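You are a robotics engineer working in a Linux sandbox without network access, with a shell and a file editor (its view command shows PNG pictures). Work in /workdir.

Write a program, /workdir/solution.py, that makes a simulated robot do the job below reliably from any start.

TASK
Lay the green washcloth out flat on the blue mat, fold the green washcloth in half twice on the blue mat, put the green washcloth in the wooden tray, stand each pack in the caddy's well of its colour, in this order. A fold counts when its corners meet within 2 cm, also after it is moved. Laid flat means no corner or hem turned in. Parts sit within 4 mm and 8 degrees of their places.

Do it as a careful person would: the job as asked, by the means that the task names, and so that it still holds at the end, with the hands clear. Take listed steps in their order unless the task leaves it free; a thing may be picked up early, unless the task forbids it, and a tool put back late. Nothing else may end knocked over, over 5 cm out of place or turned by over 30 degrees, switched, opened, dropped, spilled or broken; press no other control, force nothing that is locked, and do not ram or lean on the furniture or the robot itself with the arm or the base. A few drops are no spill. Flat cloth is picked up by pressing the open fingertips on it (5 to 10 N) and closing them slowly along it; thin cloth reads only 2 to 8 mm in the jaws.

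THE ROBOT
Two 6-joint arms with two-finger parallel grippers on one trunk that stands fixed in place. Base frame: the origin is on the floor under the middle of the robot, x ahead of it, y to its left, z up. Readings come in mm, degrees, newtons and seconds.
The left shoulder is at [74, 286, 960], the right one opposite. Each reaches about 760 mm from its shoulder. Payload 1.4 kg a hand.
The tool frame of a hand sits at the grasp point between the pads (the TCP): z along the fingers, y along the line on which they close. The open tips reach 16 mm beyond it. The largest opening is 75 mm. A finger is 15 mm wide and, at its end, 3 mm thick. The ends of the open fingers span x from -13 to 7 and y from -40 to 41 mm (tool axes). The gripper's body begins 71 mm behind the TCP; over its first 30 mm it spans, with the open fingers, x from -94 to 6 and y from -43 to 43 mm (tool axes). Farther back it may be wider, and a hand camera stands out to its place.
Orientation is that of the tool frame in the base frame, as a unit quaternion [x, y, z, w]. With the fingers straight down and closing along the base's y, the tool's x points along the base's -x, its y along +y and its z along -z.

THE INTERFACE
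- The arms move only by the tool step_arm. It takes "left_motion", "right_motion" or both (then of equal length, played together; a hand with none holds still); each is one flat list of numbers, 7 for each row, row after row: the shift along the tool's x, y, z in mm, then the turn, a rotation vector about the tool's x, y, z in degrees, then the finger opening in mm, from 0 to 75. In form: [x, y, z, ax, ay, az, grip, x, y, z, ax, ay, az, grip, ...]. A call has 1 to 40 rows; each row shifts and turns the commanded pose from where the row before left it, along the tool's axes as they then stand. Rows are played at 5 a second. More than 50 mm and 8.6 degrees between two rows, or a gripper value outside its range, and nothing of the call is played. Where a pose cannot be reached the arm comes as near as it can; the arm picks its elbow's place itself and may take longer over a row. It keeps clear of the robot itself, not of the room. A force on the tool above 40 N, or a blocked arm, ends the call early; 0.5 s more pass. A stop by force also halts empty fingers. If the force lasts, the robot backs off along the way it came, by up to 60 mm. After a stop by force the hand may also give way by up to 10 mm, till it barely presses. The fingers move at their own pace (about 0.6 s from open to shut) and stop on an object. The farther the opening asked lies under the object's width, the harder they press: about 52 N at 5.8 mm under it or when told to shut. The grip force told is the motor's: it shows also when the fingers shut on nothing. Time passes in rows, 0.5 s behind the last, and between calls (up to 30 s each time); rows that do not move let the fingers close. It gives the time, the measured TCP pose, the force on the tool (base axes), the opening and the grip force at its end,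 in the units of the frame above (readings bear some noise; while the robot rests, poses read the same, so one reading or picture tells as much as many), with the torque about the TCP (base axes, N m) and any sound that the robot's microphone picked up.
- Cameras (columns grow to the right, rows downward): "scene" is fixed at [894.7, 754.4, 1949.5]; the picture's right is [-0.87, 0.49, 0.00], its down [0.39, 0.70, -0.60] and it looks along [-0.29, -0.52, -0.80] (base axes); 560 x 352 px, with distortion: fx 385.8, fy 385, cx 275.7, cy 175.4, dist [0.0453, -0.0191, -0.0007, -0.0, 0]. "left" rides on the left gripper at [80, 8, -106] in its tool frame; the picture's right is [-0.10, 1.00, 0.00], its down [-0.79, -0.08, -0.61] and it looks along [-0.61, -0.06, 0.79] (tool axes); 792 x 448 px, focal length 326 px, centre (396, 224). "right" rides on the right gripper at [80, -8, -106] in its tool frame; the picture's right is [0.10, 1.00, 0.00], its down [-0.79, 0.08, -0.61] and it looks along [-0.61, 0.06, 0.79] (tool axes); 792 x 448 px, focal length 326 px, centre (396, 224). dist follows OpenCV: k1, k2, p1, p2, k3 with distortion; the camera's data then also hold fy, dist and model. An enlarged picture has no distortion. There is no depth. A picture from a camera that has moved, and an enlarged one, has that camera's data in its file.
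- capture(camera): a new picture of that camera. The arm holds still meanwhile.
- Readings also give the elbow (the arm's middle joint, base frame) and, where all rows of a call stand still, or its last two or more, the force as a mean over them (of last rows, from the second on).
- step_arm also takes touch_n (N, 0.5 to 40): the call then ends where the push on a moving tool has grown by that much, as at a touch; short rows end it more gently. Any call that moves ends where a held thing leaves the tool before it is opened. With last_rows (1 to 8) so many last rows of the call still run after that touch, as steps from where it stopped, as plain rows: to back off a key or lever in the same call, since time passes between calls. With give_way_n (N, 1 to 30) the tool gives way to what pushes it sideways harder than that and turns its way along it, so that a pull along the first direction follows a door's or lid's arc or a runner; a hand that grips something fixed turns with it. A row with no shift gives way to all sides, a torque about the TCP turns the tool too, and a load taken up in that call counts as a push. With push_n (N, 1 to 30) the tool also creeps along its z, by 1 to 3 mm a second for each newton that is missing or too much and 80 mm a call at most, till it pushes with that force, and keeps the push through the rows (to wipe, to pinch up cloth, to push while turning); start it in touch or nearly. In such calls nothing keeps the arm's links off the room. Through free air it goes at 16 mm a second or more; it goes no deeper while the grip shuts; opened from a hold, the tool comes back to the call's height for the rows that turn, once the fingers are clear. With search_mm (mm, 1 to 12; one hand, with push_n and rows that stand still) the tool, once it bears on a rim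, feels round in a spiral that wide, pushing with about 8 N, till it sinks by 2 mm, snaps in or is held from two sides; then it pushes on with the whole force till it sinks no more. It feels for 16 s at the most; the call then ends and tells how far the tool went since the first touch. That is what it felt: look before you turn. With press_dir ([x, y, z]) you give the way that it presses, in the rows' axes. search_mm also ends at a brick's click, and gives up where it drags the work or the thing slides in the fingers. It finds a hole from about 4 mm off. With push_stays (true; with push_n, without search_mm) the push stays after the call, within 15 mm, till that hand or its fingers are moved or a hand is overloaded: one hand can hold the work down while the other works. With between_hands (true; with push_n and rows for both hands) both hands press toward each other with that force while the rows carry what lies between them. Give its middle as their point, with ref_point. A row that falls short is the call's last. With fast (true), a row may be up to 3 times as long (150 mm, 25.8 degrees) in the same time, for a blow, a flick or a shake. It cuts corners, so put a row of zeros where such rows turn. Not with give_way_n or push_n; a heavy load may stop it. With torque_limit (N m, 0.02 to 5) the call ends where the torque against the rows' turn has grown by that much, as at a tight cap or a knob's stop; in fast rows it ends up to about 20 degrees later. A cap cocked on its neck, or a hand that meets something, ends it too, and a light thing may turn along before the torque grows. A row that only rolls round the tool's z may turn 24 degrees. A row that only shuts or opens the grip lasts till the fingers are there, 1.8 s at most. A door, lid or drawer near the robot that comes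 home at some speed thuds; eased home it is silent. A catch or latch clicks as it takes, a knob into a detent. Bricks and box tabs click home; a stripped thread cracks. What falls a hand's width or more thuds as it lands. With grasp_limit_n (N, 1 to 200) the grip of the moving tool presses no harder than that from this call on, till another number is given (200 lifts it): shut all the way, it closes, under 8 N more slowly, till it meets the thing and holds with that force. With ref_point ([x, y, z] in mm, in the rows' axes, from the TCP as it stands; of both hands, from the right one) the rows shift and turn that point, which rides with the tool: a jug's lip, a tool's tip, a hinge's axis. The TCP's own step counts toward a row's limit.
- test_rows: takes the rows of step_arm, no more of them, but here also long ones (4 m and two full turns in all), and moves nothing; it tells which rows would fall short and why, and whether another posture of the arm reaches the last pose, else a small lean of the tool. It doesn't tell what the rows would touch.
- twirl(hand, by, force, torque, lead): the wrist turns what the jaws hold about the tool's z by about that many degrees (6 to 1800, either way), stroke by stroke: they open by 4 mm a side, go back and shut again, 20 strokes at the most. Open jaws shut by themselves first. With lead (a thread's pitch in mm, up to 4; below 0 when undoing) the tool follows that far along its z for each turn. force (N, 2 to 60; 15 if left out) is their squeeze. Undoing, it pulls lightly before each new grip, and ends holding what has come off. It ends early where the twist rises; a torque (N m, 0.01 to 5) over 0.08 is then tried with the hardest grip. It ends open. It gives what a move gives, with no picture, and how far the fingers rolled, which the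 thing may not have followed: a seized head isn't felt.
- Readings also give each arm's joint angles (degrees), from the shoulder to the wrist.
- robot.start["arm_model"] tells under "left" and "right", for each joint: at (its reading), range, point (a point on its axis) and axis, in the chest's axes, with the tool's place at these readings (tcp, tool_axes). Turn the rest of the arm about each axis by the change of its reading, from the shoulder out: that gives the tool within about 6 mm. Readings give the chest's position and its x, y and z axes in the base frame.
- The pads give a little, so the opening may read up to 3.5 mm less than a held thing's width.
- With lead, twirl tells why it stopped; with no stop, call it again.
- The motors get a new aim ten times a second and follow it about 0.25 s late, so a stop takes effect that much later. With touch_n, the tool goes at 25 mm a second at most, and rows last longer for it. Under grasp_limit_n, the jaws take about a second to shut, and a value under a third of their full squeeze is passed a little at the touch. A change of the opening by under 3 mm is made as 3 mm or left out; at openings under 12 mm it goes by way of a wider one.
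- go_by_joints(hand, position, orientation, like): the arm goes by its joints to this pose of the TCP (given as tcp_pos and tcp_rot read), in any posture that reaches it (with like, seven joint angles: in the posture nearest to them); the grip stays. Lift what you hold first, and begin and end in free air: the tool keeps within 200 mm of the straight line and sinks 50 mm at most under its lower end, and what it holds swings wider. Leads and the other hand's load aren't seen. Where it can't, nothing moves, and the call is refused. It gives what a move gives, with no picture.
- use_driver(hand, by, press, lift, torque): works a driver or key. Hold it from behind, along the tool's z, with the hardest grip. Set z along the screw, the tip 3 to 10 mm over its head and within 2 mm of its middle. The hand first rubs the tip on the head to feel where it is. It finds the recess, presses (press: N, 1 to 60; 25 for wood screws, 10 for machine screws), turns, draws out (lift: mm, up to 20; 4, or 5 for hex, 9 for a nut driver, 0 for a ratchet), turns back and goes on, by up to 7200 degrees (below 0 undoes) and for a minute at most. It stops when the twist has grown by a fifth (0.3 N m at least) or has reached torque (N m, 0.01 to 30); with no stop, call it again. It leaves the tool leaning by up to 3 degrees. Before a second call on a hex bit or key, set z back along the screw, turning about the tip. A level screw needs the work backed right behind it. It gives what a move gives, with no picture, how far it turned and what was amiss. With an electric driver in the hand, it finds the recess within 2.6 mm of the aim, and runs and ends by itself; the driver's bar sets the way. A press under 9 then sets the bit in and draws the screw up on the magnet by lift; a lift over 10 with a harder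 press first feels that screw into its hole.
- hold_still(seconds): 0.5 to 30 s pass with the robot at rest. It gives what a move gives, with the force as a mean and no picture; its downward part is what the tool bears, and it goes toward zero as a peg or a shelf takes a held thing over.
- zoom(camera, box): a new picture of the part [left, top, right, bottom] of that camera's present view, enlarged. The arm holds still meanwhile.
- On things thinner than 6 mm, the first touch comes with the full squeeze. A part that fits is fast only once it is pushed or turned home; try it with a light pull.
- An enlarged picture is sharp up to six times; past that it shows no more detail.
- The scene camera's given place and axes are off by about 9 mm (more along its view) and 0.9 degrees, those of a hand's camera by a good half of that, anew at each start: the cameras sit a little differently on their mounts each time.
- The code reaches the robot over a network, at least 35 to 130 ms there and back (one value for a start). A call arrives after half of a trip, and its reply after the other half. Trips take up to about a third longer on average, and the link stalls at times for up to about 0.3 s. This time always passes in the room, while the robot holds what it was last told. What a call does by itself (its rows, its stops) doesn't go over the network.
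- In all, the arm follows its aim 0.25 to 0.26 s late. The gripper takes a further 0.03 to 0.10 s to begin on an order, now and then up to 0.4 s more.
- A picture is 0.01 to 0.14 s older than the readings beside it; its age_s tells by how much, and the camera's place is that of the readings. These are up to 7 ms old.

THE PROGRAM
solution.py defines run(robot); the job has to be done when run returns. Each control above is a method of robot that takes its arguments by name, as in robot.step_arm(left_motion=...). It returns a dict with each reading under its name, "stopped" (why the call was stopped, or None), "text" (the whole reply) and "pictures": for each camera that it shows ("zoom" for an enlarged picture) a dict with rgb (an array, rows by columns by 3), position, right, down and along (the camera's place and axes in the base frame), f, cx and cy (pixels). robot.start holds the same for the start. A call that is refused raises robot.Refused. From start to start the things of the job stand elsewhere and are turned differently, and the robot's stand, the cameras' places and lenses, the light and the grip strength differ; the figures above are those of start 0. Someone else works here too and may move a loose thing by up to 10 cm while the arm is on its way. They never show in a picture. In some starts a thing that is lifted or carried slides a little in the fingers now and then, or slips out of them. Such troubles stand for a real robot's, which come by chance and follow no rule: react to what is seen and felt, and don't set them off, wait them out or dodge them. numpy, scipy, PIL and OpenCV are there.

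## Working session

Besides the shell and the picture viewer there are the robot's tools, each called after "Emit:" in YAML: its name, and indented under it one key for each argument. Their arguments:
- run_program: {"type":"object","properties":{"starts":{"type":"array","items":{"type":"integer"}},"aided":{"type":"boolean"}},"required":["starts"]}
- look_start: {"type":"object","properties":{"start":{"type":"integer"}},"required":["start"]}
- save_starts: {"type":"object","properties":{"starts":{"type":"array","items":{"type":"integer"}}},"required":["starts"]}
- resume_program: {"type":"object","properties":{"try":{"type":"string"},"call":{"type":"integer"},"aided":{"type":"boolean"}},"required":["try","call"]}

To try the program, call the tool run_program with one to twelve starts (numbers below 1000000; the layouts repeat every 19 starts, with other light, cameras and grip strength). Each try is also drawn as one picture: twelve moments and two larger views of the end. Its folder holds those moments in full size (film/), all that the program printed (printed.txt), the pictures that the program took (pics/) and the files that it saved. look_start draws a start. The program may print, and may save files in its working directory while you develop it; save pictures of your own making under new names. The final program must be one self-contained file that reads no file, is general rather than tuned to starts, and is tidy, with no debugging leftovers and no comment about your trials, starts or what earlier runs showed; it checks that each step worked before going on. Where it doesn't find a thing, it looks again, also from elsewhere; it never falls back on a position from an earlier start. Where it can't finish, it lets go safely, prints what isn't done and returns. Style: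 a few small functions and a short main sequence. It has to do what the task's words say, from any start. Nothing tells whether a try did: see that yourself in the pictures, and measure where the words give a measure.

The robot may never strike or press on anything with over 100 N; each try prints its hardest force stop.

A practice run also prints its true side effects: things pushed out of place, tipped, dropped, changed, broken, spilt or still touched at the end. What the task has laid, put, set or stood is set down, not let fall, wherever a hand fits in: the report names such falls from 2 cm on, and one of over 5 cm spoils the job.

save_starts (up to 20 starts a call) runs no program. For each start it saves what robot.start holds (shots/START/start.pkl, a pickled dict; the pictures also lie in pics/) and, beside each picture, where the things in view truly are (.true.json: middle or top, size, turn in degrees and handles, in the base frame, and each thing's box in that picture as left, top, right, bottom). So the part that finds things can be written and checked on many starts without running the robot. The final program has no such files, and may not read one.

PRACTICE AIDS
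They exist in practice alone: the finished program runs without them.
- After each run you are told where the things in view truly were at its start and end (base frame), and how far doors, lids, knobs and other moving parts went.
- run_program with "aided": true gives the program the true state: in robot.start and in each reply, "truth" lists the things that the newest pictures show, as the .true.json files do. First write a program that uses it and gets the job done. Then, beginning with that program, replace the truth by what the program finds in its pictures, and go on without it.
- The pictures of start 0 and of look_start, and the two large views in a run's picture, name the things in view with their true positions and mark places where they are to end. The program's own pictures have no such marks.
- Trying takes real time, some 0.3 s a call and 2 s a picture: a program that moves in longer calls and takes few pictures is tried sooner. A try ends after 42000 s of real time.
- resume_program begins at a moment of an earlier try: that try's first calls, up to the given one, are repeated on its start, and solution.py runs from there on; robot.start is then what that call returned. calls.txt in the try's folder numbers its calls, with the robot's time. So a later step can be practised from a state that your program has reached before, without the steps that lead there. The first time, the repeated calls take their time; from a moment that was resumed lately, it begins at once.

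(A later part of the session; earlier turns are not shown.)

```bash
cd /workdir && cat src/a_core.py
```

```text
"""Flatten, fold and put away a washcloth, then stand six packs in the wells of their colour.

Lengths are in mm and angles in degrees. A pose is a pair (position, rotation matrix) in the base frame.
"""
import itertools

import cv2
import numpy as np
from scipy.ndimage import map_coordinates, minimum_filter1d
from scipy.optimize import least_squares
from scipy.spatial import cKDTree
from scipy.spatial.transform import Rotation

# ---------------------------------------------------------------- the robot and the things

JOINT_RANGE = np.array([[-148, 173], [-88, 118], [28, 175], [-88, 88], [2, 178], [-118, 118]], float)
UPPER_ARM, FOREARM, WRIST, HAND = 264.0, np.array([-60.0, 0, 245]), 74.0, np.array([44.0, 0, 166.3])
JOINT_LAG = np.array([0.26, 0.8, 0.7, 0.5, 0.4, 0.43])    # how far friction keeps a joint behind its aim
JOINT_PLAY = np.array([0.07, 0.0, 0.04, 0.0, 0.05, 0.0])
# An arm's errors: joint zeros (6), base shift (3), camera shift (3), camera turn (3), base lean (2).
USUAL_ERRORS = np.array([0, 0.9, -0.3] + [0] * 13 + [-0.8])
ERROR_SPREAD = np.array([0.4, 0.6, 0.6, 3, 3, 3, 10, 7, 8, 4, 4, 5, 0.5, 0.5, 0.5, 0.3, 0.3])
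TIP = np.array([0.0, 0, 16])                              # the fingers' end, in the tool frame
TABLE = 740.0
MAT_TOP, MAT_SIZE = TABLE + 1, np.array([416.0, 376.0])
UP = np.array([0, 0, 1.0])
PICTURE = np.array([792, 448])


class GiveUp(Exception):
    """A step could not be done."""


# ---------------------------------------------------------------- geometry

def turn(axis, degrees):
    c, s = np.cos(np.radians(degrees)), np.sin(np.radians(degrees))
    return np.array({'x': [[1, 0, 0], [0, c, -s], [0, s, c]],
                     'y': [[c, 0, s], [0, 1, 0], [-s, 0, c]],
                     'z': [[c, -s, 0], [s, c, 0], [0, 0, 1]]}[axis])


def facing(yaw, tilt=0.0):
    """The hand with level jaws, its fingers leaning by tilt from straight down toward the heading yaw."""
    return turn('z', yaw) @ turn('y', 180 - tilt)


def rotvec(matrix):
    return Rotation.from_matrix(matrix).as_rotvec(degrees=True)


def rotmat(vector):
    return Rotation.from_rotvec(vector, degrees=True).as_matrix()


def norm(v):
    return np.linalg.norm(v, axis=-1)


def unit(v):
    return v / (np.linalg.norm(v, axis=-1, keepdims=True) + 1e-12)


def heading(v):
    return np.degrees(np.arctan2(v[1], v[0]))


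def toward(degrees):
    return np.array([np.cos(np.radians(degrees)), np.sin(np.radians(degrees))])


def wrap(degrees, period=360):
    return (degrees + period / 2) % period - period / 2


def at(xy, z):
    return np.array([xy[0], xy[1], z], float)


def shifted(pose, shift):
    return pose[0] + shift, pose[1]


def between(a, b, part):
    return a[0] + (b[0] - a[0]) * part, a[1] @ rotmat(rotvec(a[1].T @ b[1]) * part)


def rows_between(a, b, shift, angle):
    return int(np.ceil(max(norm(b[0] - a[0]) / shift, norm(rotvec(a[1].T @ b[1])) / angle, 1) - 1e-6))


def within_range(q):
    return np.clip(q, JOINT_RANGE[:, 0] + 0.5, JOINT_RANGE[:, 1] - 0.5)


def rectangle(centre, size, yaw):
    corners = np.array([[-1, -1], [1, -1], [1, 1], [-1, 1]]) * np.asarray(size) / 2
    return np.asarray(centre)[:2] + corners @ turn('z', yaw)[:2, :2].T


# ---------------------------------------------------------------- one arm

class Arm:
    """An arm's kinematics, with the errors that lie between its readings and where it truly is."""

    def __init__(self, name):
        self.name, self.side = name, 1 if name == 'left' else -1
        self.base = np.array([60.0, 300.0 * self.side, 960.0])
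        self.errors = USUAL_ERRORS
        self.way = np.zeros(6)          # the way that each joint last turned
        self.lag, self.droop = JOINT_LAG, np.zeros(6)
        along, right = unit(np.array([-0.6095, -0.0605 * self.side, 0.7905])), [-0.0975 * self.side, 0.9952, 0]
        down = unit(np.cross(along, right))
        self.mount = np.array([80.0, 8 * self.side, -106]), np.array([np.cross(down, along), down, along]).T
        self.sightings, self.fingers = [], []
        self.stopped = False
        self.joints = self.sent = self.aim = self.grip = self.width = self.force = self.lens = None

    def links(self, q):
        """Shoulder, elbow and the two wrist points, then the tool's pose."""
        R = turn('z', -self.side * q[0])
        points = [self.base + R[:, 0] * 20]
        for angle, link in zip(q[1:4], (UP * UPPER_ARM, FOREARM, UP * WRIST)):
            R = R @ turn('y', angle)
            points.append(points[-1] + R @ link)
        R = R @ turn('x', -self.side * (q[4] - 90)) @ turn('z', -self.side * q[5])
        return points, (points[-1] + R @ HAND, R)

    def forward(self, q):
        return self.links(q)[1]

    def inverse(self, pose):
        wrist = pose[0] - pose[1] @ HAND - self.base
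        azimuth = heading(wrist)
        R = turn('z', -azimuth) @ pose[1]
        pitch = heading([R[2, 2], R[0, 2]]) % 360
        R = turn('y', -pitch) @ R
        swing = heading([R[2, 2], -R[1, 2]])
        roll = heading((turn('x', -swing) @ R)[:, 0])
        span = np.array([wrist[2], norm(wrist[:2]) - 20]) - WRIST * toward(pitch)
        fore = norm(FOREARM)
        cosine = (span @ span - UPPER_ARM ** 2 - fore ** 2) / (2 * UPPER_ARM * fore)
        bend = np.degrees(np.arccos(np.clip(cosine, -1, 1)))
        shoulder = heading(span) - heading([UPPER_ARM, 0] + fore * toward(bend))
        elbow = bend + heading([FOREARM[2], -FOREARM[0]])
        return np.array([-self.side * azimuth, shoulder, elbow, pitch - shoulder - elbow,
                         90 - self.side * swing, -self.side * roll])

    def sag(self, q):
        """How far the weight of the hand bends the elbow and the wrist."""
        points, (p, R) = self.links(q)
        out = toward(-self.side * q[0])
        hand = (p + R @ [-35, 0, -90])[:2] @ out
        elbow, wrist = points[1][:2] @ out, points[2][:2] @ out
        return np.array([0, 0, 0.002 * (hand - elbow) + 0.0025 * (wrist - elbow), 0.003 * (hand - wrist), 0, 0])

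    def true_pose(self, q, way, errors):
        p, R = self.forward(q + errors[:6] + self.sag(q) - JOINT_PLAY * way)
        lean = turn('x', errors[15]) @ turn('y', errors[16])
        return self.base + errors[6:9] + lean @ (p - self.base), lean @ R

    def camera_mount(self, errors):
        return self.mount[0] + errors[9:12], rotmat(errors[12:15]) @ self.mount[1]

    def camera_pose(self, pose, errors=None):
        place, axes = self.camera_mount(self.errors if errors is None else errors)
        return pose[0] + pose[1] @ place, pose[1] @ axes

    def readings_for(self, pose):
        lean = turn('x', self.errors[15]) @ turn('y', self.errors[16])
        q = self.inverse((self.base + (pose[0] - self.base - self.errors[6:9]) @ lean, lean.T @ pose[1]))
        return q - self.errors[:6] - self.sag(q)

    def reaches(self, pose, margin=3.0):
        q = self.readings_for(pose)
        return bool(np.all((q > JOINT_RANGE[:, 0] + margin) & (q < JOINT_RANGE[:, 1] - margin)))

    def leaned(self, pose):
        """The pose, leaned outward about the fingertips by as little as brings it within reach."""
        tip = pose[0] + pose[1] @ TIP
        axis = at(toward(self.bearing(tip) - 90), 0)
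        for angle in np.arange(0, 70, 0.5):
            R = rotmat(axis * angle) @ pose[1]
            if self.reaches((tip - R @ TIP, R), 2):
                return tip - R @ TIP, R
        raise GiveUp(f'a place is out of the {self.name} hand\'s reach')

    def bearing(self, point):
        return heading(np.asarray(point)[:2] - self.base[:2])

    @property
    def pose(self):
        return self.true_pose(self.joints, self.way, self.errors)

    @property
    def tip(self):
        p, R = self.pose
        return p + R @ TIP

    def read(self, reply):
        read = np.array(reply[self.name + '_tcp_pos']), Rotation.from_quat(reply[self.name + '_tcp_rot']).as_matrix()
        told = np.delete(np.array(reply[self.name + '_joint angles'], float), 2)
        self.joints = least_squares(lambda q: np.r_[self.forward(q)[0] - read[0], (q - told) * 2], told).x
        self.width, self.force = reply[self.name + '_gripper_width'], np.array(reply[self.name + '_force'])

    def forget_command(self):
        self.sent, self.aim = self.joints.copy(), self.pose

    def row_to(self, q):
        (p0, R0), (p1, R1) = self.forward(self.sent), self.forward(q)
        self.sent = q
        return [*(R0.T @ (p1 - p0)), *rotvec(R0.T @ R1), self.grip]


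# ---------------------------------------------------------------- pictures

class View:
    """A picture together with the pose of its camera."""

    def __init__(self, picture, pose=None):
        self.rgb = np.ascontiguousarray(picture['rgb'])
        self.hsv = cv2.cvtColor(cv2.GaussianBlur(self.rgb, (0, 0), 0.8), cv2.COLOR_RGB2HSV)
        self.focal = np.array([picture['f'], picture.get('fy', picture['f'])])
        self.centre = np.array([picture['cx'], picture['cy']]) - 0.5
        self.place, self.axes = pose or (np.array(picture['position']),
                                         np.array([picture['right'], picture['down'], picture['along']]).T)

    def rays(self, pixels):
        """Directions in the camera's own axes."""
        flat = (np.asarray(pixels, float) - self.centre) / self.focal
        return np.concatenate([flat, np.ones(flat.shape[:-1] + (1,))], -1)

    def on_level(self, pixels, z):
        rays = self.rays(pixels) @ self.axes.T
        return self.place + rays * ((z - self.place[2]) / np.minimum(rays[..., 2:], -1e-3))

    def pixels(self, points):
        local = (np.asarray(points, float) - self.place) @ self.axes
        return local[..., :2] / np.maximum(local[..., 2:], 1e-3) * self.focal + self.centre

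    def inside(self, pixels, margin=0):
        return np.all((pixels >= margin) & (pixels <= np.array(self.rgb.shape[1::-1]) - 1 - margin), -1)

    def coloured(self, hue, spread, saturation, value=35):
        off = np.abs(wrap(self.hsv[..., 0].astype(float) - hue, 180))
        return (off <= spread) & (self.hsv[..., 1] >= saturation) & (self.hsv[..., 2] >= value)


def sample(image, pixels):
    return map_coordinates(image.astype(np.float32), [pixels[..., 1], pixels[..., 0]], order=1, mode='nearest')


def morph(mask, operation, size):
    disc = cv2.getStructuringElement(cv2.MORPH_ELLIPSE, (size, size))
    return cv2.morphologyEx(mask.astype(np.uint8), operation, disc) > 0


def outlines(mask, least_area):
    """The outer contours of a mask's blobs, the largest first."""
    found, _ = cv2.findContours(mask.astype(np.uint8), cv2.RETR_EXTERNAL, cv2.CHAIN_APPROX_NONE)
    return [c[:, 0].astype(float) for c in sorted(found, key=cv2.contourArea, reverse=True)
            if cv2.contourArea(c) >= least_area]


def sharpen_outline(outline, image, reach=4.0):
    """Move each point of an outline to where the image falls most steeply outward; also gives the normals."""
    along = unit(np.roll(outline, -4, 0) - np.roll(outline, 4, 0))
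    normals = np.c_[-along[:, 1], along[:, 0]]
    steps = np.arange(-reach, reach + 0.1, 0.25)
    fall = -np.gradient(sample(image, outline[:, None] + normals[:, None] * steps[:, None]), axis=1)
    weight = np.clip(fall - 0.5 * fall.max(1, keepdims=True), 0, None) + 1e-9
    return outline + normals * ((weight @ steps) / weight.sum(1))[:, None], normals


# ---------------------------------------------------------------- moving

class Rig:
    """Both arms, moved in true poses."""

    def __init__(self, robot):
        self.robot = robot
        self.left, self.right = self.arms = Arm('left'), Arm('right')
        for arm in self.arms:
            arm.read(robot.start)
            arm.forget_command()
            arm.grip = min(75.0, arm.width)
            arm.lens = {key: robot.start['pictures'][arm.name][key] for key in ('f', 'cx', 'cy')}
        self.mat = None     # x, y and yaw
        self.wall = self.tray = None

    def other(self, arm):
        return self.right if arm is self.left else self.left

    def play(self, rows, **options):
        """Play rows; tells whether all of them ran as given."""
        for first in range(0, len(next(iter(rows.values()))), 40):
            motions = {arm.name + '_motion': [float(x) for row in part[first:first + 40] for x in row]
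                       for arm, part in rows.items()}
            self.reply = self.robot.step_arm(**motions, **options)
            for arm in self.arms:
                arm.read(self.reply)
            astray = [arm for arm in rows if first + 40 >= len(rows[arm])
                      and np.abs(arm.sent - arm.joints).max() > 6 and not options]
            if self.reply['stopped'] or 'short' in self.reply['text'] or astray:
                for arm in rows:
                    arm.forget_command()
                    arm.stopped = True
                return False
        return True

    def follow(self, paths, rest=0, grip=None, **options):
        """Play one row for each set of joint readings, aiming ahead of each joint by its friction.

        Given a grip, the jaws go evenly to that opening on the way.
        """
        goals = {}
        for arm, path in paths.items():
            goals[arm], last = [], arm.readings_for(arm.aim)
            for q in map(within_range, path):
                arm.way = np.clip(arm.way + (q - last) / 0.1, -1, 1)
                goals[arm].append(within_range(q + arm.droop + (arm.lag + JOINT_PLAY) * arm.way))
                last = q
            goals[arm] += ([goals[arm][-1]] + [within_range(last + arm.droop + JOINT_PLAY * arm.way)] * rest)[:rest]
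            arm.aim = arm.true_pose(last, 0, arm.errors)
        rows = {arm: [] for arm in paths}
        for done, step in enumerate(zip(*goals.values())):
            parts = max(rows_between(arm.forward(arm.sent), arm.forward(q), 46, 8) for arm, q in zip(goals, step))
            for arm, q in zip(goals, step):
                if grip is not None:
                    arm.grip = grip + (arm.grip - grip) * (1 - 1 / max(1, len(paths[arm]) - done))
                rows[arm] += [arm.row_to(q) for q in np.linspace(arm.sent, q, parts + (parts > 1) + 1)[1:]]
        return self.play(rows, **options)

    def move(self, routes, step=25.0, rest=0, **options):
        """Take hands along straight lines through their lists of poses, in step with each other."""
        paths = {arm: [] for arm in routes}
        last = {arm: arm.aim for arm in routes}
        for poses in zip(*routes.values()):
            goal = dict(zip(routes, poses))
            count = max(rows_between(last[arm], goal[arm], step, 5.5) for arm in routes)
            for arm in routes:
                paths[arm] += [arm.readings_for(arm.leaned(between(last[arm], goal[arm], (k + 1) / count)))
                               for k in range(count)]
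            last = goal
        return self.follow(paths, rest, **options)

    def swing(self, goals, step=36.0, rest=2):
        """Take hands to poses by turning their joints evenly, without dipping on the way."""
        for arm in goals:
            self.renew_command(arm)
            arm.lag, arm.droop = JOINT_LAG, np.zeros(6)
        ends = {arm: (arm.readings_for(arm.aim), arm.readings_for(arm.leaned(pose))) for arm, pose in goals.items()}
        count = 1
        for arm, (a, b) in ends.items():
            poses = [arm.forward(q) for q in np.linspace(a, b, 11)]
            for (p0, R0), (p1, R1) in zip(poses, poses[1:]):
                count = max(count, 10 * norm(p1 - p0) / step, 10 * norm(rotvec(R0.T @ R1)) / 5.5)
        paths = {}
        for arm, (a, b) in ends.items():
            path = np.linspace(a, b, int(np.ceil(count)) + 1)
            poses = [arm.true_pose(q, 0, arm.errors) for q in path]
            floors = np.linspace(poses[0][0][2], poses[-1][0][2], len(poses))
            paths[arm] = [q if pose[0][2] > floor - 1 else arm.readings_for(arm.leaned((at(pose[0], floor), pose[1])))
                          for q, pose, floor in zip(path, poses, floors)][1:]
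        return self.follow(paths, rest)

    def renew_command(self, arm):
        """After a stop the robot's own commanded pose is unknown: set it anew."""
        if arm.stopped:
            p, R = arm.forward(arm.sent)
            try:
                arm.read(self.robot.go_by_joints(hand=arm.name, position=p.tolist(),
                                                 orientation=Rotation.from_matrix(R).as_quat().tolist()))
                arm.stopped = False
            except self.robot.Refused:
                pass

    def settle(self, arms, within=1.5, tries=4):
        """Nudge the joints until the fingertips are where they were aimed, learning their friction and load."""
        for _ in range(tries):
            off = [arm for arm in arms if norm(arm.tip - arm.aim[0] - arm.aim[1] @ TIP) > within]
            if not off:
                return True
            rows = {}
            for arm in off:
                miss = np.clip(arm.readings_for(arm.aim) + JOINT_PLAY * arm.way - arm.joints, -0.8, 0.8)
                arm.droop = np.clip(arm.droop + 0.45 * miss * arm.way ** 2, -1, 1)
                arm.lag = np.clip(arm.lag + 0.45 * miss * arm.way, 0.3 * JOINT_LAG, 1.8 * JOINT_LAG)
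                push = np.clip(miss / 0.12, -1, 1) ** 3
                arm.way = np.where(np.abs(push) > 0.5, np.sign(miss), arm.way)
                goal = arm.readings_for(arm.aim) + arm.droop + JOINT_PLAY * arm.way
                rows[arm] = [arm.row_to(within_range(q)) for q in [goal + arm.lag * push] * 3 + [goal]]
            self.play(rows)
        return False

    def set_grip(self, arms, width, rows=1, **options):
        """Bring the jaws to an opening, evenly over so many rows."""
        steps = {arm: np.linspace(arm.grip, width, rows + 1)[1:] for arm in arms}
        for arm in arms:
            arm.grip = width
        sway = 0.6 * (-1) ** np.arange(rows + rows % 2)     # rows that do not move would each wait for the fingers
        return self.play({arm: [[x, 0, 0, 0, 0, 0, w] for x, w in zip([*sway, 0], [*steps[arm], width, width])]
                          for arm in arms}, **options)

    def look(self, arm, box=None):
        if box is None:
            picture = self.robot.capture(camera=arm.name)['pictures'][arm.name]
        else:
            picture = self.robot.zoom(camera=arm.name, box=[int(x) for x in box])['pictures']['zoom']
        view = View(picture, arm.camera_pose(arm.pose))
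        view.arm, view.joints, view.way, view.width = arm, arm.joints.copy(), arm.way.copy(), arm.width
        return view
```

```bash
cd /workdir && cat src/c_room.py src/c_sight.py src/d_pinch.py
```

```text
# ---------------------------------------------------------------- keeping clear

class Block:
    """An upright box with rounded edges that stands on the table; a cylinder has no size, only a radius."""

    def __init__(self, centre, top, size=(0, 0), yaw=0.0, radius=0.0):
        self.centre, self.top, self.radius = np.array(centre[:2], float), top, radius
        self.size, self.yaw = np.array(size, float), yaw

    def distance(self, points):
        out = np.abs((points[..., :2] - self.centre) @ turn('z', self.yaw)[:2, :2]) - self.size / 2
        side = norm(np.maximum(out, 0)) + np.minimum(out.max(-1), 0) - self.radius
        above = points[..., 2] - self.top
        return np.where((side > 0) & (above > 0), np.hypot(side, above), np.maximum(side, above))


TRUNK = [Block((-338, 0), 855, (1000, 1200)), Block((60, 300), 1010, radius=48), Block((60, -300), 1010, radius=48)]


def box_points(xs, ys, zs, step=14):
    axes = [np.linspace(a, b, int(np.ceil(abs(b - a) / step)) + 1) for a, b in (xs, ys, zs)]
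    return np.array(list(itertools.product(*axes)))


def hand_shape(width, shapes={}):
    """Points of the fingers and of the rest of the hand, in the tool frame."""
    half = int(np.ceil(width / 2))
    if half not in shapes:
        finger = np.concatenate([box_points((back, 7), (half, half + thick), (z, z), 9) for z, back, thick in
                                 ((16, -7, 3), (5, -12, 4), (-8, -17, 7), (-22, -23, 11), (-36, -32, 15), (-50, -42, 19))])
        wide = max(45, half + 24)
        body = np.concatenate([box_points((-94, 7), (-wide, wide), (-62, -62)), box_points((-94, 7), (-wide, wide), (-90, -90), 25),
                               box_points((-78, -10), (-34, 34), (-200, -115), 34), box_points((-10, 76), (0, 0), (-122, -122)),
                               box_points((72, 102), (-22, 22), (-130, -98), 16)])
        shapes[half] = np.concatenate([finger, finger * [1, -1, 1]]), body
    return shapes[half]


def hand_points(pose, width):
    return [pose[0] + part @ pose[1].T for part in hand_shape(width)]


def clearance(pose, width, blocks):
    """The least distance from a hand to the blocks, and from all but its fingers to the table; none near the trunk."""
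    fingers, body = hand_points(pose, width)
    points = np.concatenate([fingers, body])
    needed = np.where((points - pose[0]) @ pose[1][:, 0] > 10, 6, 26)      # the camera may come closer
    if any((block.distance(points) < needed).any() for block in TRUNK):
        return -100.0
    return min([body[:, 2].min() - TABLE] + [block.distance(points).min() for block in blocks])


def hands_apart(a, b, width):
    first, second = (np.concatenate(hand_points(pose, width))[::2] for pose in (a, b))
    return np.sqrt(((first[:, None] - second) ** 2).sum(-1).min())


def tip_pose(point, z, R):
    """The pose that has the fingertips over a point, their lowest corner at the height z."""
    return at(point, z + 6.5 * abs(R[2, 0])) - R @ TIP, R


def leaning(arm, point, heights, yaw, least=0, most=80):
    """The most upright hand of this heading that reaches the point at all the heights; None if none does."""
    away = 1 if abs(wrap(yaw - arm.bearing(point))) <= 90 else -1
    for tilt in range(least, most + 1, 3):
        R = facing(yaw, away * tilt)
        if all(arm.reaches(tip_pose(point, z, R)) for z in heights):
            return R
    return None


def tilt_of(R):
    return np.degrees(np.arccos(np.clip(-R[2, 2], -1, 1)))


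def yaw_of(R):
    return heading(R[:, 1]) - 90


def hand_poses(arm, point, heights, yaw, blocks, width, slack=60, period=360):
    """Hand orientations that work at a point, as (cost, R): the nearer the heading and the more upright, the cheaper."""
    found = []
    for flip, off in itertools.product(range(0, 360, period), range(-slack, slack + 1, 15)):
        R = leaning(arm, point, heights, yaw + flip + off)
        if R is not None and all(clearance(tip_pose(point, z, R), width, blocks) > 9 for z in heights):
            roll = abs(wrap(yaw_of(R) - arm.bearing(point)))
            found.append((abs(off) + 0.6 * tilt_of(R) + 0.3 * max(0, roll - 60), R))
    return sorted(found, key=lambda item: item[0])


# ---------------------------------------------------------------- looking at the table

def covered_by(view, parts, margin):
    """The pixels within the hulls of sets of points."""
    mask = np.zeros(view.rgb.shape[:2], np.uint8)
    for part in parts:
        cv2.fillConvexPoly(mask, cv2.convexHull(np.clip(view.pixels(part), -9000, 9000).astype(np.int32)), 1)
    return morph(mask, cv2.MORPH_DILATE, 2 * margin + 1)


def hidden_by_hand(view, margin=6):
    """The pixels that the camera's own hand may cover."""
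    if not hasattr(view, 'arm'):
        return np.zeros(view.rgb.shape[:2], bool)
    place, axes = view.arm.camera_mount(view.arm.errors)
    fingers, body = hand_shape(view.width)
    parts = (*np.split(fingers, 2), body[body[:, 2] > -95])
    return covered_by(view, [view.place + (part - place) @ axes @ view.axes.T for part in parts], margin)


def votes(views, is_thing, grid):
    """For each point, how many pictures show the thing there and how many show the point at all."""
    shown = [seen_on(view, ~hidden_by_hand(view), grid) for view in views]
    return sum(s & seen_on(view, is_thing(view), grid) for s, view in zip(shown, views)) + 0, sum(shown) + 0


def find_wall(rig, views):
    """The pale blue wall on the robot's right stands where the table's warm colour ends."""
    grid = level_grid(rig.mat[:2] + [-120, -800], rig.mat[:2] + [300, -200], 4.0, TABLE)
    warmth = []
    for view in views:
        red, blue = (sample(view.rgb[..., k], view.pixels(grid)) + 1 for k in (0, 2))
        warmth.append(np.ma.array(np.log(red / blue), mask=~seen_on(view, ~hidden_by_hand(view), grid)))
    profile = np.ma.median(np.ma.concatenate(warmth), 0)
    cool, warm = np.percentile(profile.compressed(), [15, 85])
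    gain = np.cumsum((profile - 0.65 * cool - 0.35 * warm).filled(0))
    rig.wall = Block([0, grid[0, gain.argmin(), 1] - 1000], 3000, (4000, 2000))


def viewpoint(rig, arm, point, yaw, distance):
    """A steep view of a point from a heading, with the point clear of the fingers; None if out of reach."""
    for tilt, nearer in itertools.product((0, 5, -5, 10, -10, 15, -15, 20, -20, 25, 30, 35), (1, 0.88)):
        R = facing(yaw, tilt)
        pose = point - facing(yaw, tilt + 22)[:, 2] * distance * nearer - R @ arm.mount[0], R
        if (arm.reaches(pose, 5) and pose[0][0] > 190 and pose[0][2] > 900 and arm.side * pose[0][1] > -60
                and clearance(pose, 0, [rig.wall]) > 40):
            return pose
    return None


def viewpoints(rig, arm, point, count, distance):
    """Views of a point from headings that lie far apart, the nearest to the hand first."""
    found = [viewpoint(rig, arm, point, arm.bearing(point) + off, distance) for off in range(-75, 76, 15)]
    found = [pose for pose in found if pose]
    found = [pose for pose in found if tilt_of(pose[1]) < min(tilt_of(R) for _, R in found) + 16]
    picks = np.linspace(0, len(found) - 1, count) if count > 1 else [(len(found) - 1) / 2]
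    found = [found[k] for k in np.unique(np.round(picks).astype(int))] if found else []
    turns = [norm(arm.readings_for(pose) - arm.joints) for pose in found]
    return found[::-1] if turns and turns[-1] < turns[0] else found


def survey(rig, arm, point, count=2, distance=470.0):
    views, arm.grip = [], 0.0
    for pose in viewpoints(rig, arm, point, count, distance):
        rig.swing({arm: pose})
        views.append(rig.look(arm))
    return views


def close_look(rig, arm, points):
    """An enlarged picture that holds the points, or the plain one where they fill it."""
    view = View({'rgb': np.zeros((*PICTURE[::-1], 3), np.uint8), **arm.lens}, arm.camera_pose(arm.pose))
    pixels = view.pixels(points)
    low, high = pixels.min(0), pixels.max(0)
    size = PICTURE * np.clip(((high - low) / PICTURE).max(), 1 / 6, 1)
    corner = np.clip((low + high - size) / 2, 0, PICTURE - size)
    return rig.look(arm, None if size[0] > 0.7 * PICTURE[0] else [*corner, *(corner + size)])


def climb(score, start, steps, rounds=4):
    """The parameters near the start that score best, by ever finer grids; score takes rows of parameters."""
    pattern = np.array(list(itertools.product((0, -1, 1, -2, 2)[:5 if len(start) < 4 else 3], repeat=len(start))))
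    best, steps = np.array(start, float), np.array(steps, float)
    for _ in range(rounds):
        scores = score(best + pattern * steps)
        best, steps = best + pattern[scores.argmax()] * steps, steps * (0.5 if len(start) < 4 else 0.7)
    return best, scores.max()


# ---------------------------------------------------------------- handling the cloth

HOVER = TABLE + 75
PINCH_HEIGHTS = (TABLE - 5, HOVER)


def on_mat(rig, ideal, size):
    """The place nearest to the ideal one where a rectangle of this size lies well within the mat."""
    axes, room = turn('z', rig.mat[2])[:2, :2], (MAT_SIZE - size) / 2 - 12
    return rig.mat[:2] + axes @ np.clip((ideal - rig.mat[:2]) @ axes, -room, room)


def cloth_blocks(rig):
    """What the hands keep clear of while they work on the cloth: the packs' side of the table and the tray's walls."""
    walls = [Block(rig.tray.centre + (TRAY / 2 - 3) * toward(rig.tray.yaw + k), TRAY_TOP, (6, TRAY), rig.tray.yaw + k)
             for k in range(0, 360, 90)]
    return [Block(rig.mat[:2] + 485 * toward(rig.mat[2] - 90), 855, (1500, 600), rig.mat[2])] + walls


def holds(arm):
    return arm.grip == 0 and arm.width > 0.9


def press_depth(arm, point):
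    """How far below the table to aim for a press of about 7 N: the arm is softer the farther out it is."""
    return np.clip(7.0 * (norm(point[:2] - arm.base[:2]) / 330) ** 1.6 - 2, 2, 9)


def hover(rig, spots, width):
    """Bring open hands over their spots, each given as (point, orientation); an idle hand is parked first."""
    for arm in rig.arms:
        if arm not in spots and norm(arm.aim[0] - parked(arm)[0]) > 30:
            rig.swing({arm: parked(arm)})
        arm.grip = width if arm in spots else arm.grip
    return rig.swing({arm: tip_pose(p, HOVER, R) for arm, (p, R) in spots.items()})


def work_jaws(rig, arms, width, rows, still=None):
    """Open or shut the jaws slowly; given a point, the finger nearer to it stays in its place."""
    if still is None:
        return rig.set_grip(arms, width, rows)
    ends = {}
    for arm in arms:
        jaws = arm.aim[1][:, 1] * np.sign(arm.aim[1][:2, 1] @ (still - arm.tip[:2]))
        ends[arm] = [shifted(arm.aim, jaws * (arm.width - max(width, 5)) / 2)]
    travel = max(norm(end[0] - arm.aim[0]) for arm, (end,) in ends.items())
    return rig.move(ends, travel / rows + 0.01, rest=1, grip=width)


def pinch(rig, spots, still=None):
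    """Press the open fingertips on the cloth, close them slowly and ease off; tells whether all hands hold."""
    rig.move({arm: [tip_pose(p, TABLE + 28, R)] for arm, (p, R) in spots.items()}, 20, rest=2)
    rig.settle(spots, 2.0, 1)
    rig.move({arm: [tip_pose(p, MAT_TOP - press_depth(arm, p), R)] for arm, (p, R) in spots.items()}, 7)
    if not work_jaws(rig, spots, 0, 12, still):
        rig.set_grip(spots, 0, rows=2)
    rig.move({arm: [tip_pose(arm.tip, TABLE + 14, R)] for arm, (_, R) in spots.items()}, 8)
    return all(holds(arm) for arm in spots)


def let_go(rig, arms, width=30.0, still=None):
    work_jaws(rig, arms, width, 4, still)
    rig.move({arm: [shifted(arm.aim, UP * 25), shifted(arm.aim, UP * max(30, HOVER + 35 - arm.tip[2]))] for arm in arms}, 15)


def slip_out(rig, arm, width):
    """Open a leaning hand without pressing its lower finger down, and draw it back along its fingers."""
    jaws = arm.aim[1][:, 1]
    arm.grip = width
    rig.move({arm: [shifted(arm.aim, jaws * np.clip(3 * jaws[2], -1, 1) * (width - arm.width) / 2)]}, 4, rest=2)
    back = -35 * arm.aim[1][:, 2]
    rig.move({arm: [shifted(arm.aim, back * [1.3, 1.3, 1]), shifted(arm.aim, back + UP * 60)]}, 12)


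def set_down(rig, arms):
    """After a miss or a slip: take the empty hands away, and lay down what the others still hold."""
    for arm in sorted(arms, key=holds):
        if holds(arm) and arm.tip[2] > TABLE + 35:
            spot = on_mat(rig, np.array([350, 130 * arm.side]), 100)
            rig.swing({arm: tip_pose(spot, TABLE + 20, facing(arm.bearing(spot)))}, 22)
        let_go(rig, [arm], max(30.0, arm.grip))
        rig.swing({arm: parked(arm)})
    return False


def carry_hem(rig, span, way, stops, step=25.0, rest=1):
    """Carry a hem with both hands, so far apart, through stops given as its (middle, yaw, height over the table)."""
    routes = {arm: [] for arm in rig.arms}
    for arm, (middle, yaw, height) in itertools.product(rig.arms, stops):
        point, R = middle + arm.side * span / 2 * toward(yaw + 90), facing(yaw - 10 * arm.side * way)
        lean = tilt_of(arm.leaned(tip_pose(point, TABLE + height, R))[1])     # lifts the cloth's edge, and so all of it
        routes[arm].append(tip_pose(point, TABLE + height - 1.4 * lean * np.clip(height / 200 - 0.2, 0, 1), R))
    return rig.move(routes, step, rest) and all(holds(arm) for arm in rig.arms)


def slide(rig, cloth, goal, turned):
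    """Press the open fingertips on the cloth, and slide it to a goal while turning it by so many degrees."""
    plans, long = [], turn('z', cloth.yaw)[:2, cloth.size.argmax()] * cloth.size.max()
    for arm, along, off in itertools.product(rig.arms, (0, -0.14, 0.14, -0.27, 0.27), range(-60, 61, 15)):
        ends = cloth.centre + along * long, goal + along * turn('z', turned)[:2, :2] @ long
        yaw = arm.bearing(cloth.centre) + off - turned / 2
        Rs = [leaning(arm, point, PINCH_HEIGHTS, yaw + part * turned, most=48) for part, point in enumerate(ends)]
        if all(R is not None and clearance(tip_pose(point, TABLE, R), 70, cloth_blocks(rig)) > 9 for point, R in zip(ends, Rs)):
            plans.append((max(map(tilt_of, Rs)) + 80 * abs(along) + 0.1 * abs(off), arm, ends, Rs))
    if not plans:
        return False
    _, arm, ends, Rs = min(plans, key=lambda plan: plan[0])
    hover(rig, {arm: (ends[0], Rs[0])}, 70)
    first, last = (tip_pose(point, cloth.levels[-1] + 1 - press_depth(arm, point), R) for point, R in zip(ends, Rs))
    rig.move({arm: [shifted(first, UP * 30), first]}, 10)
    rig.move({arm: [last]}, 10, rest=1)
    rig.move({arm: [shifted(last, UP * 25), shifted(last, UP * 100)]}, 15)
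    return True
```

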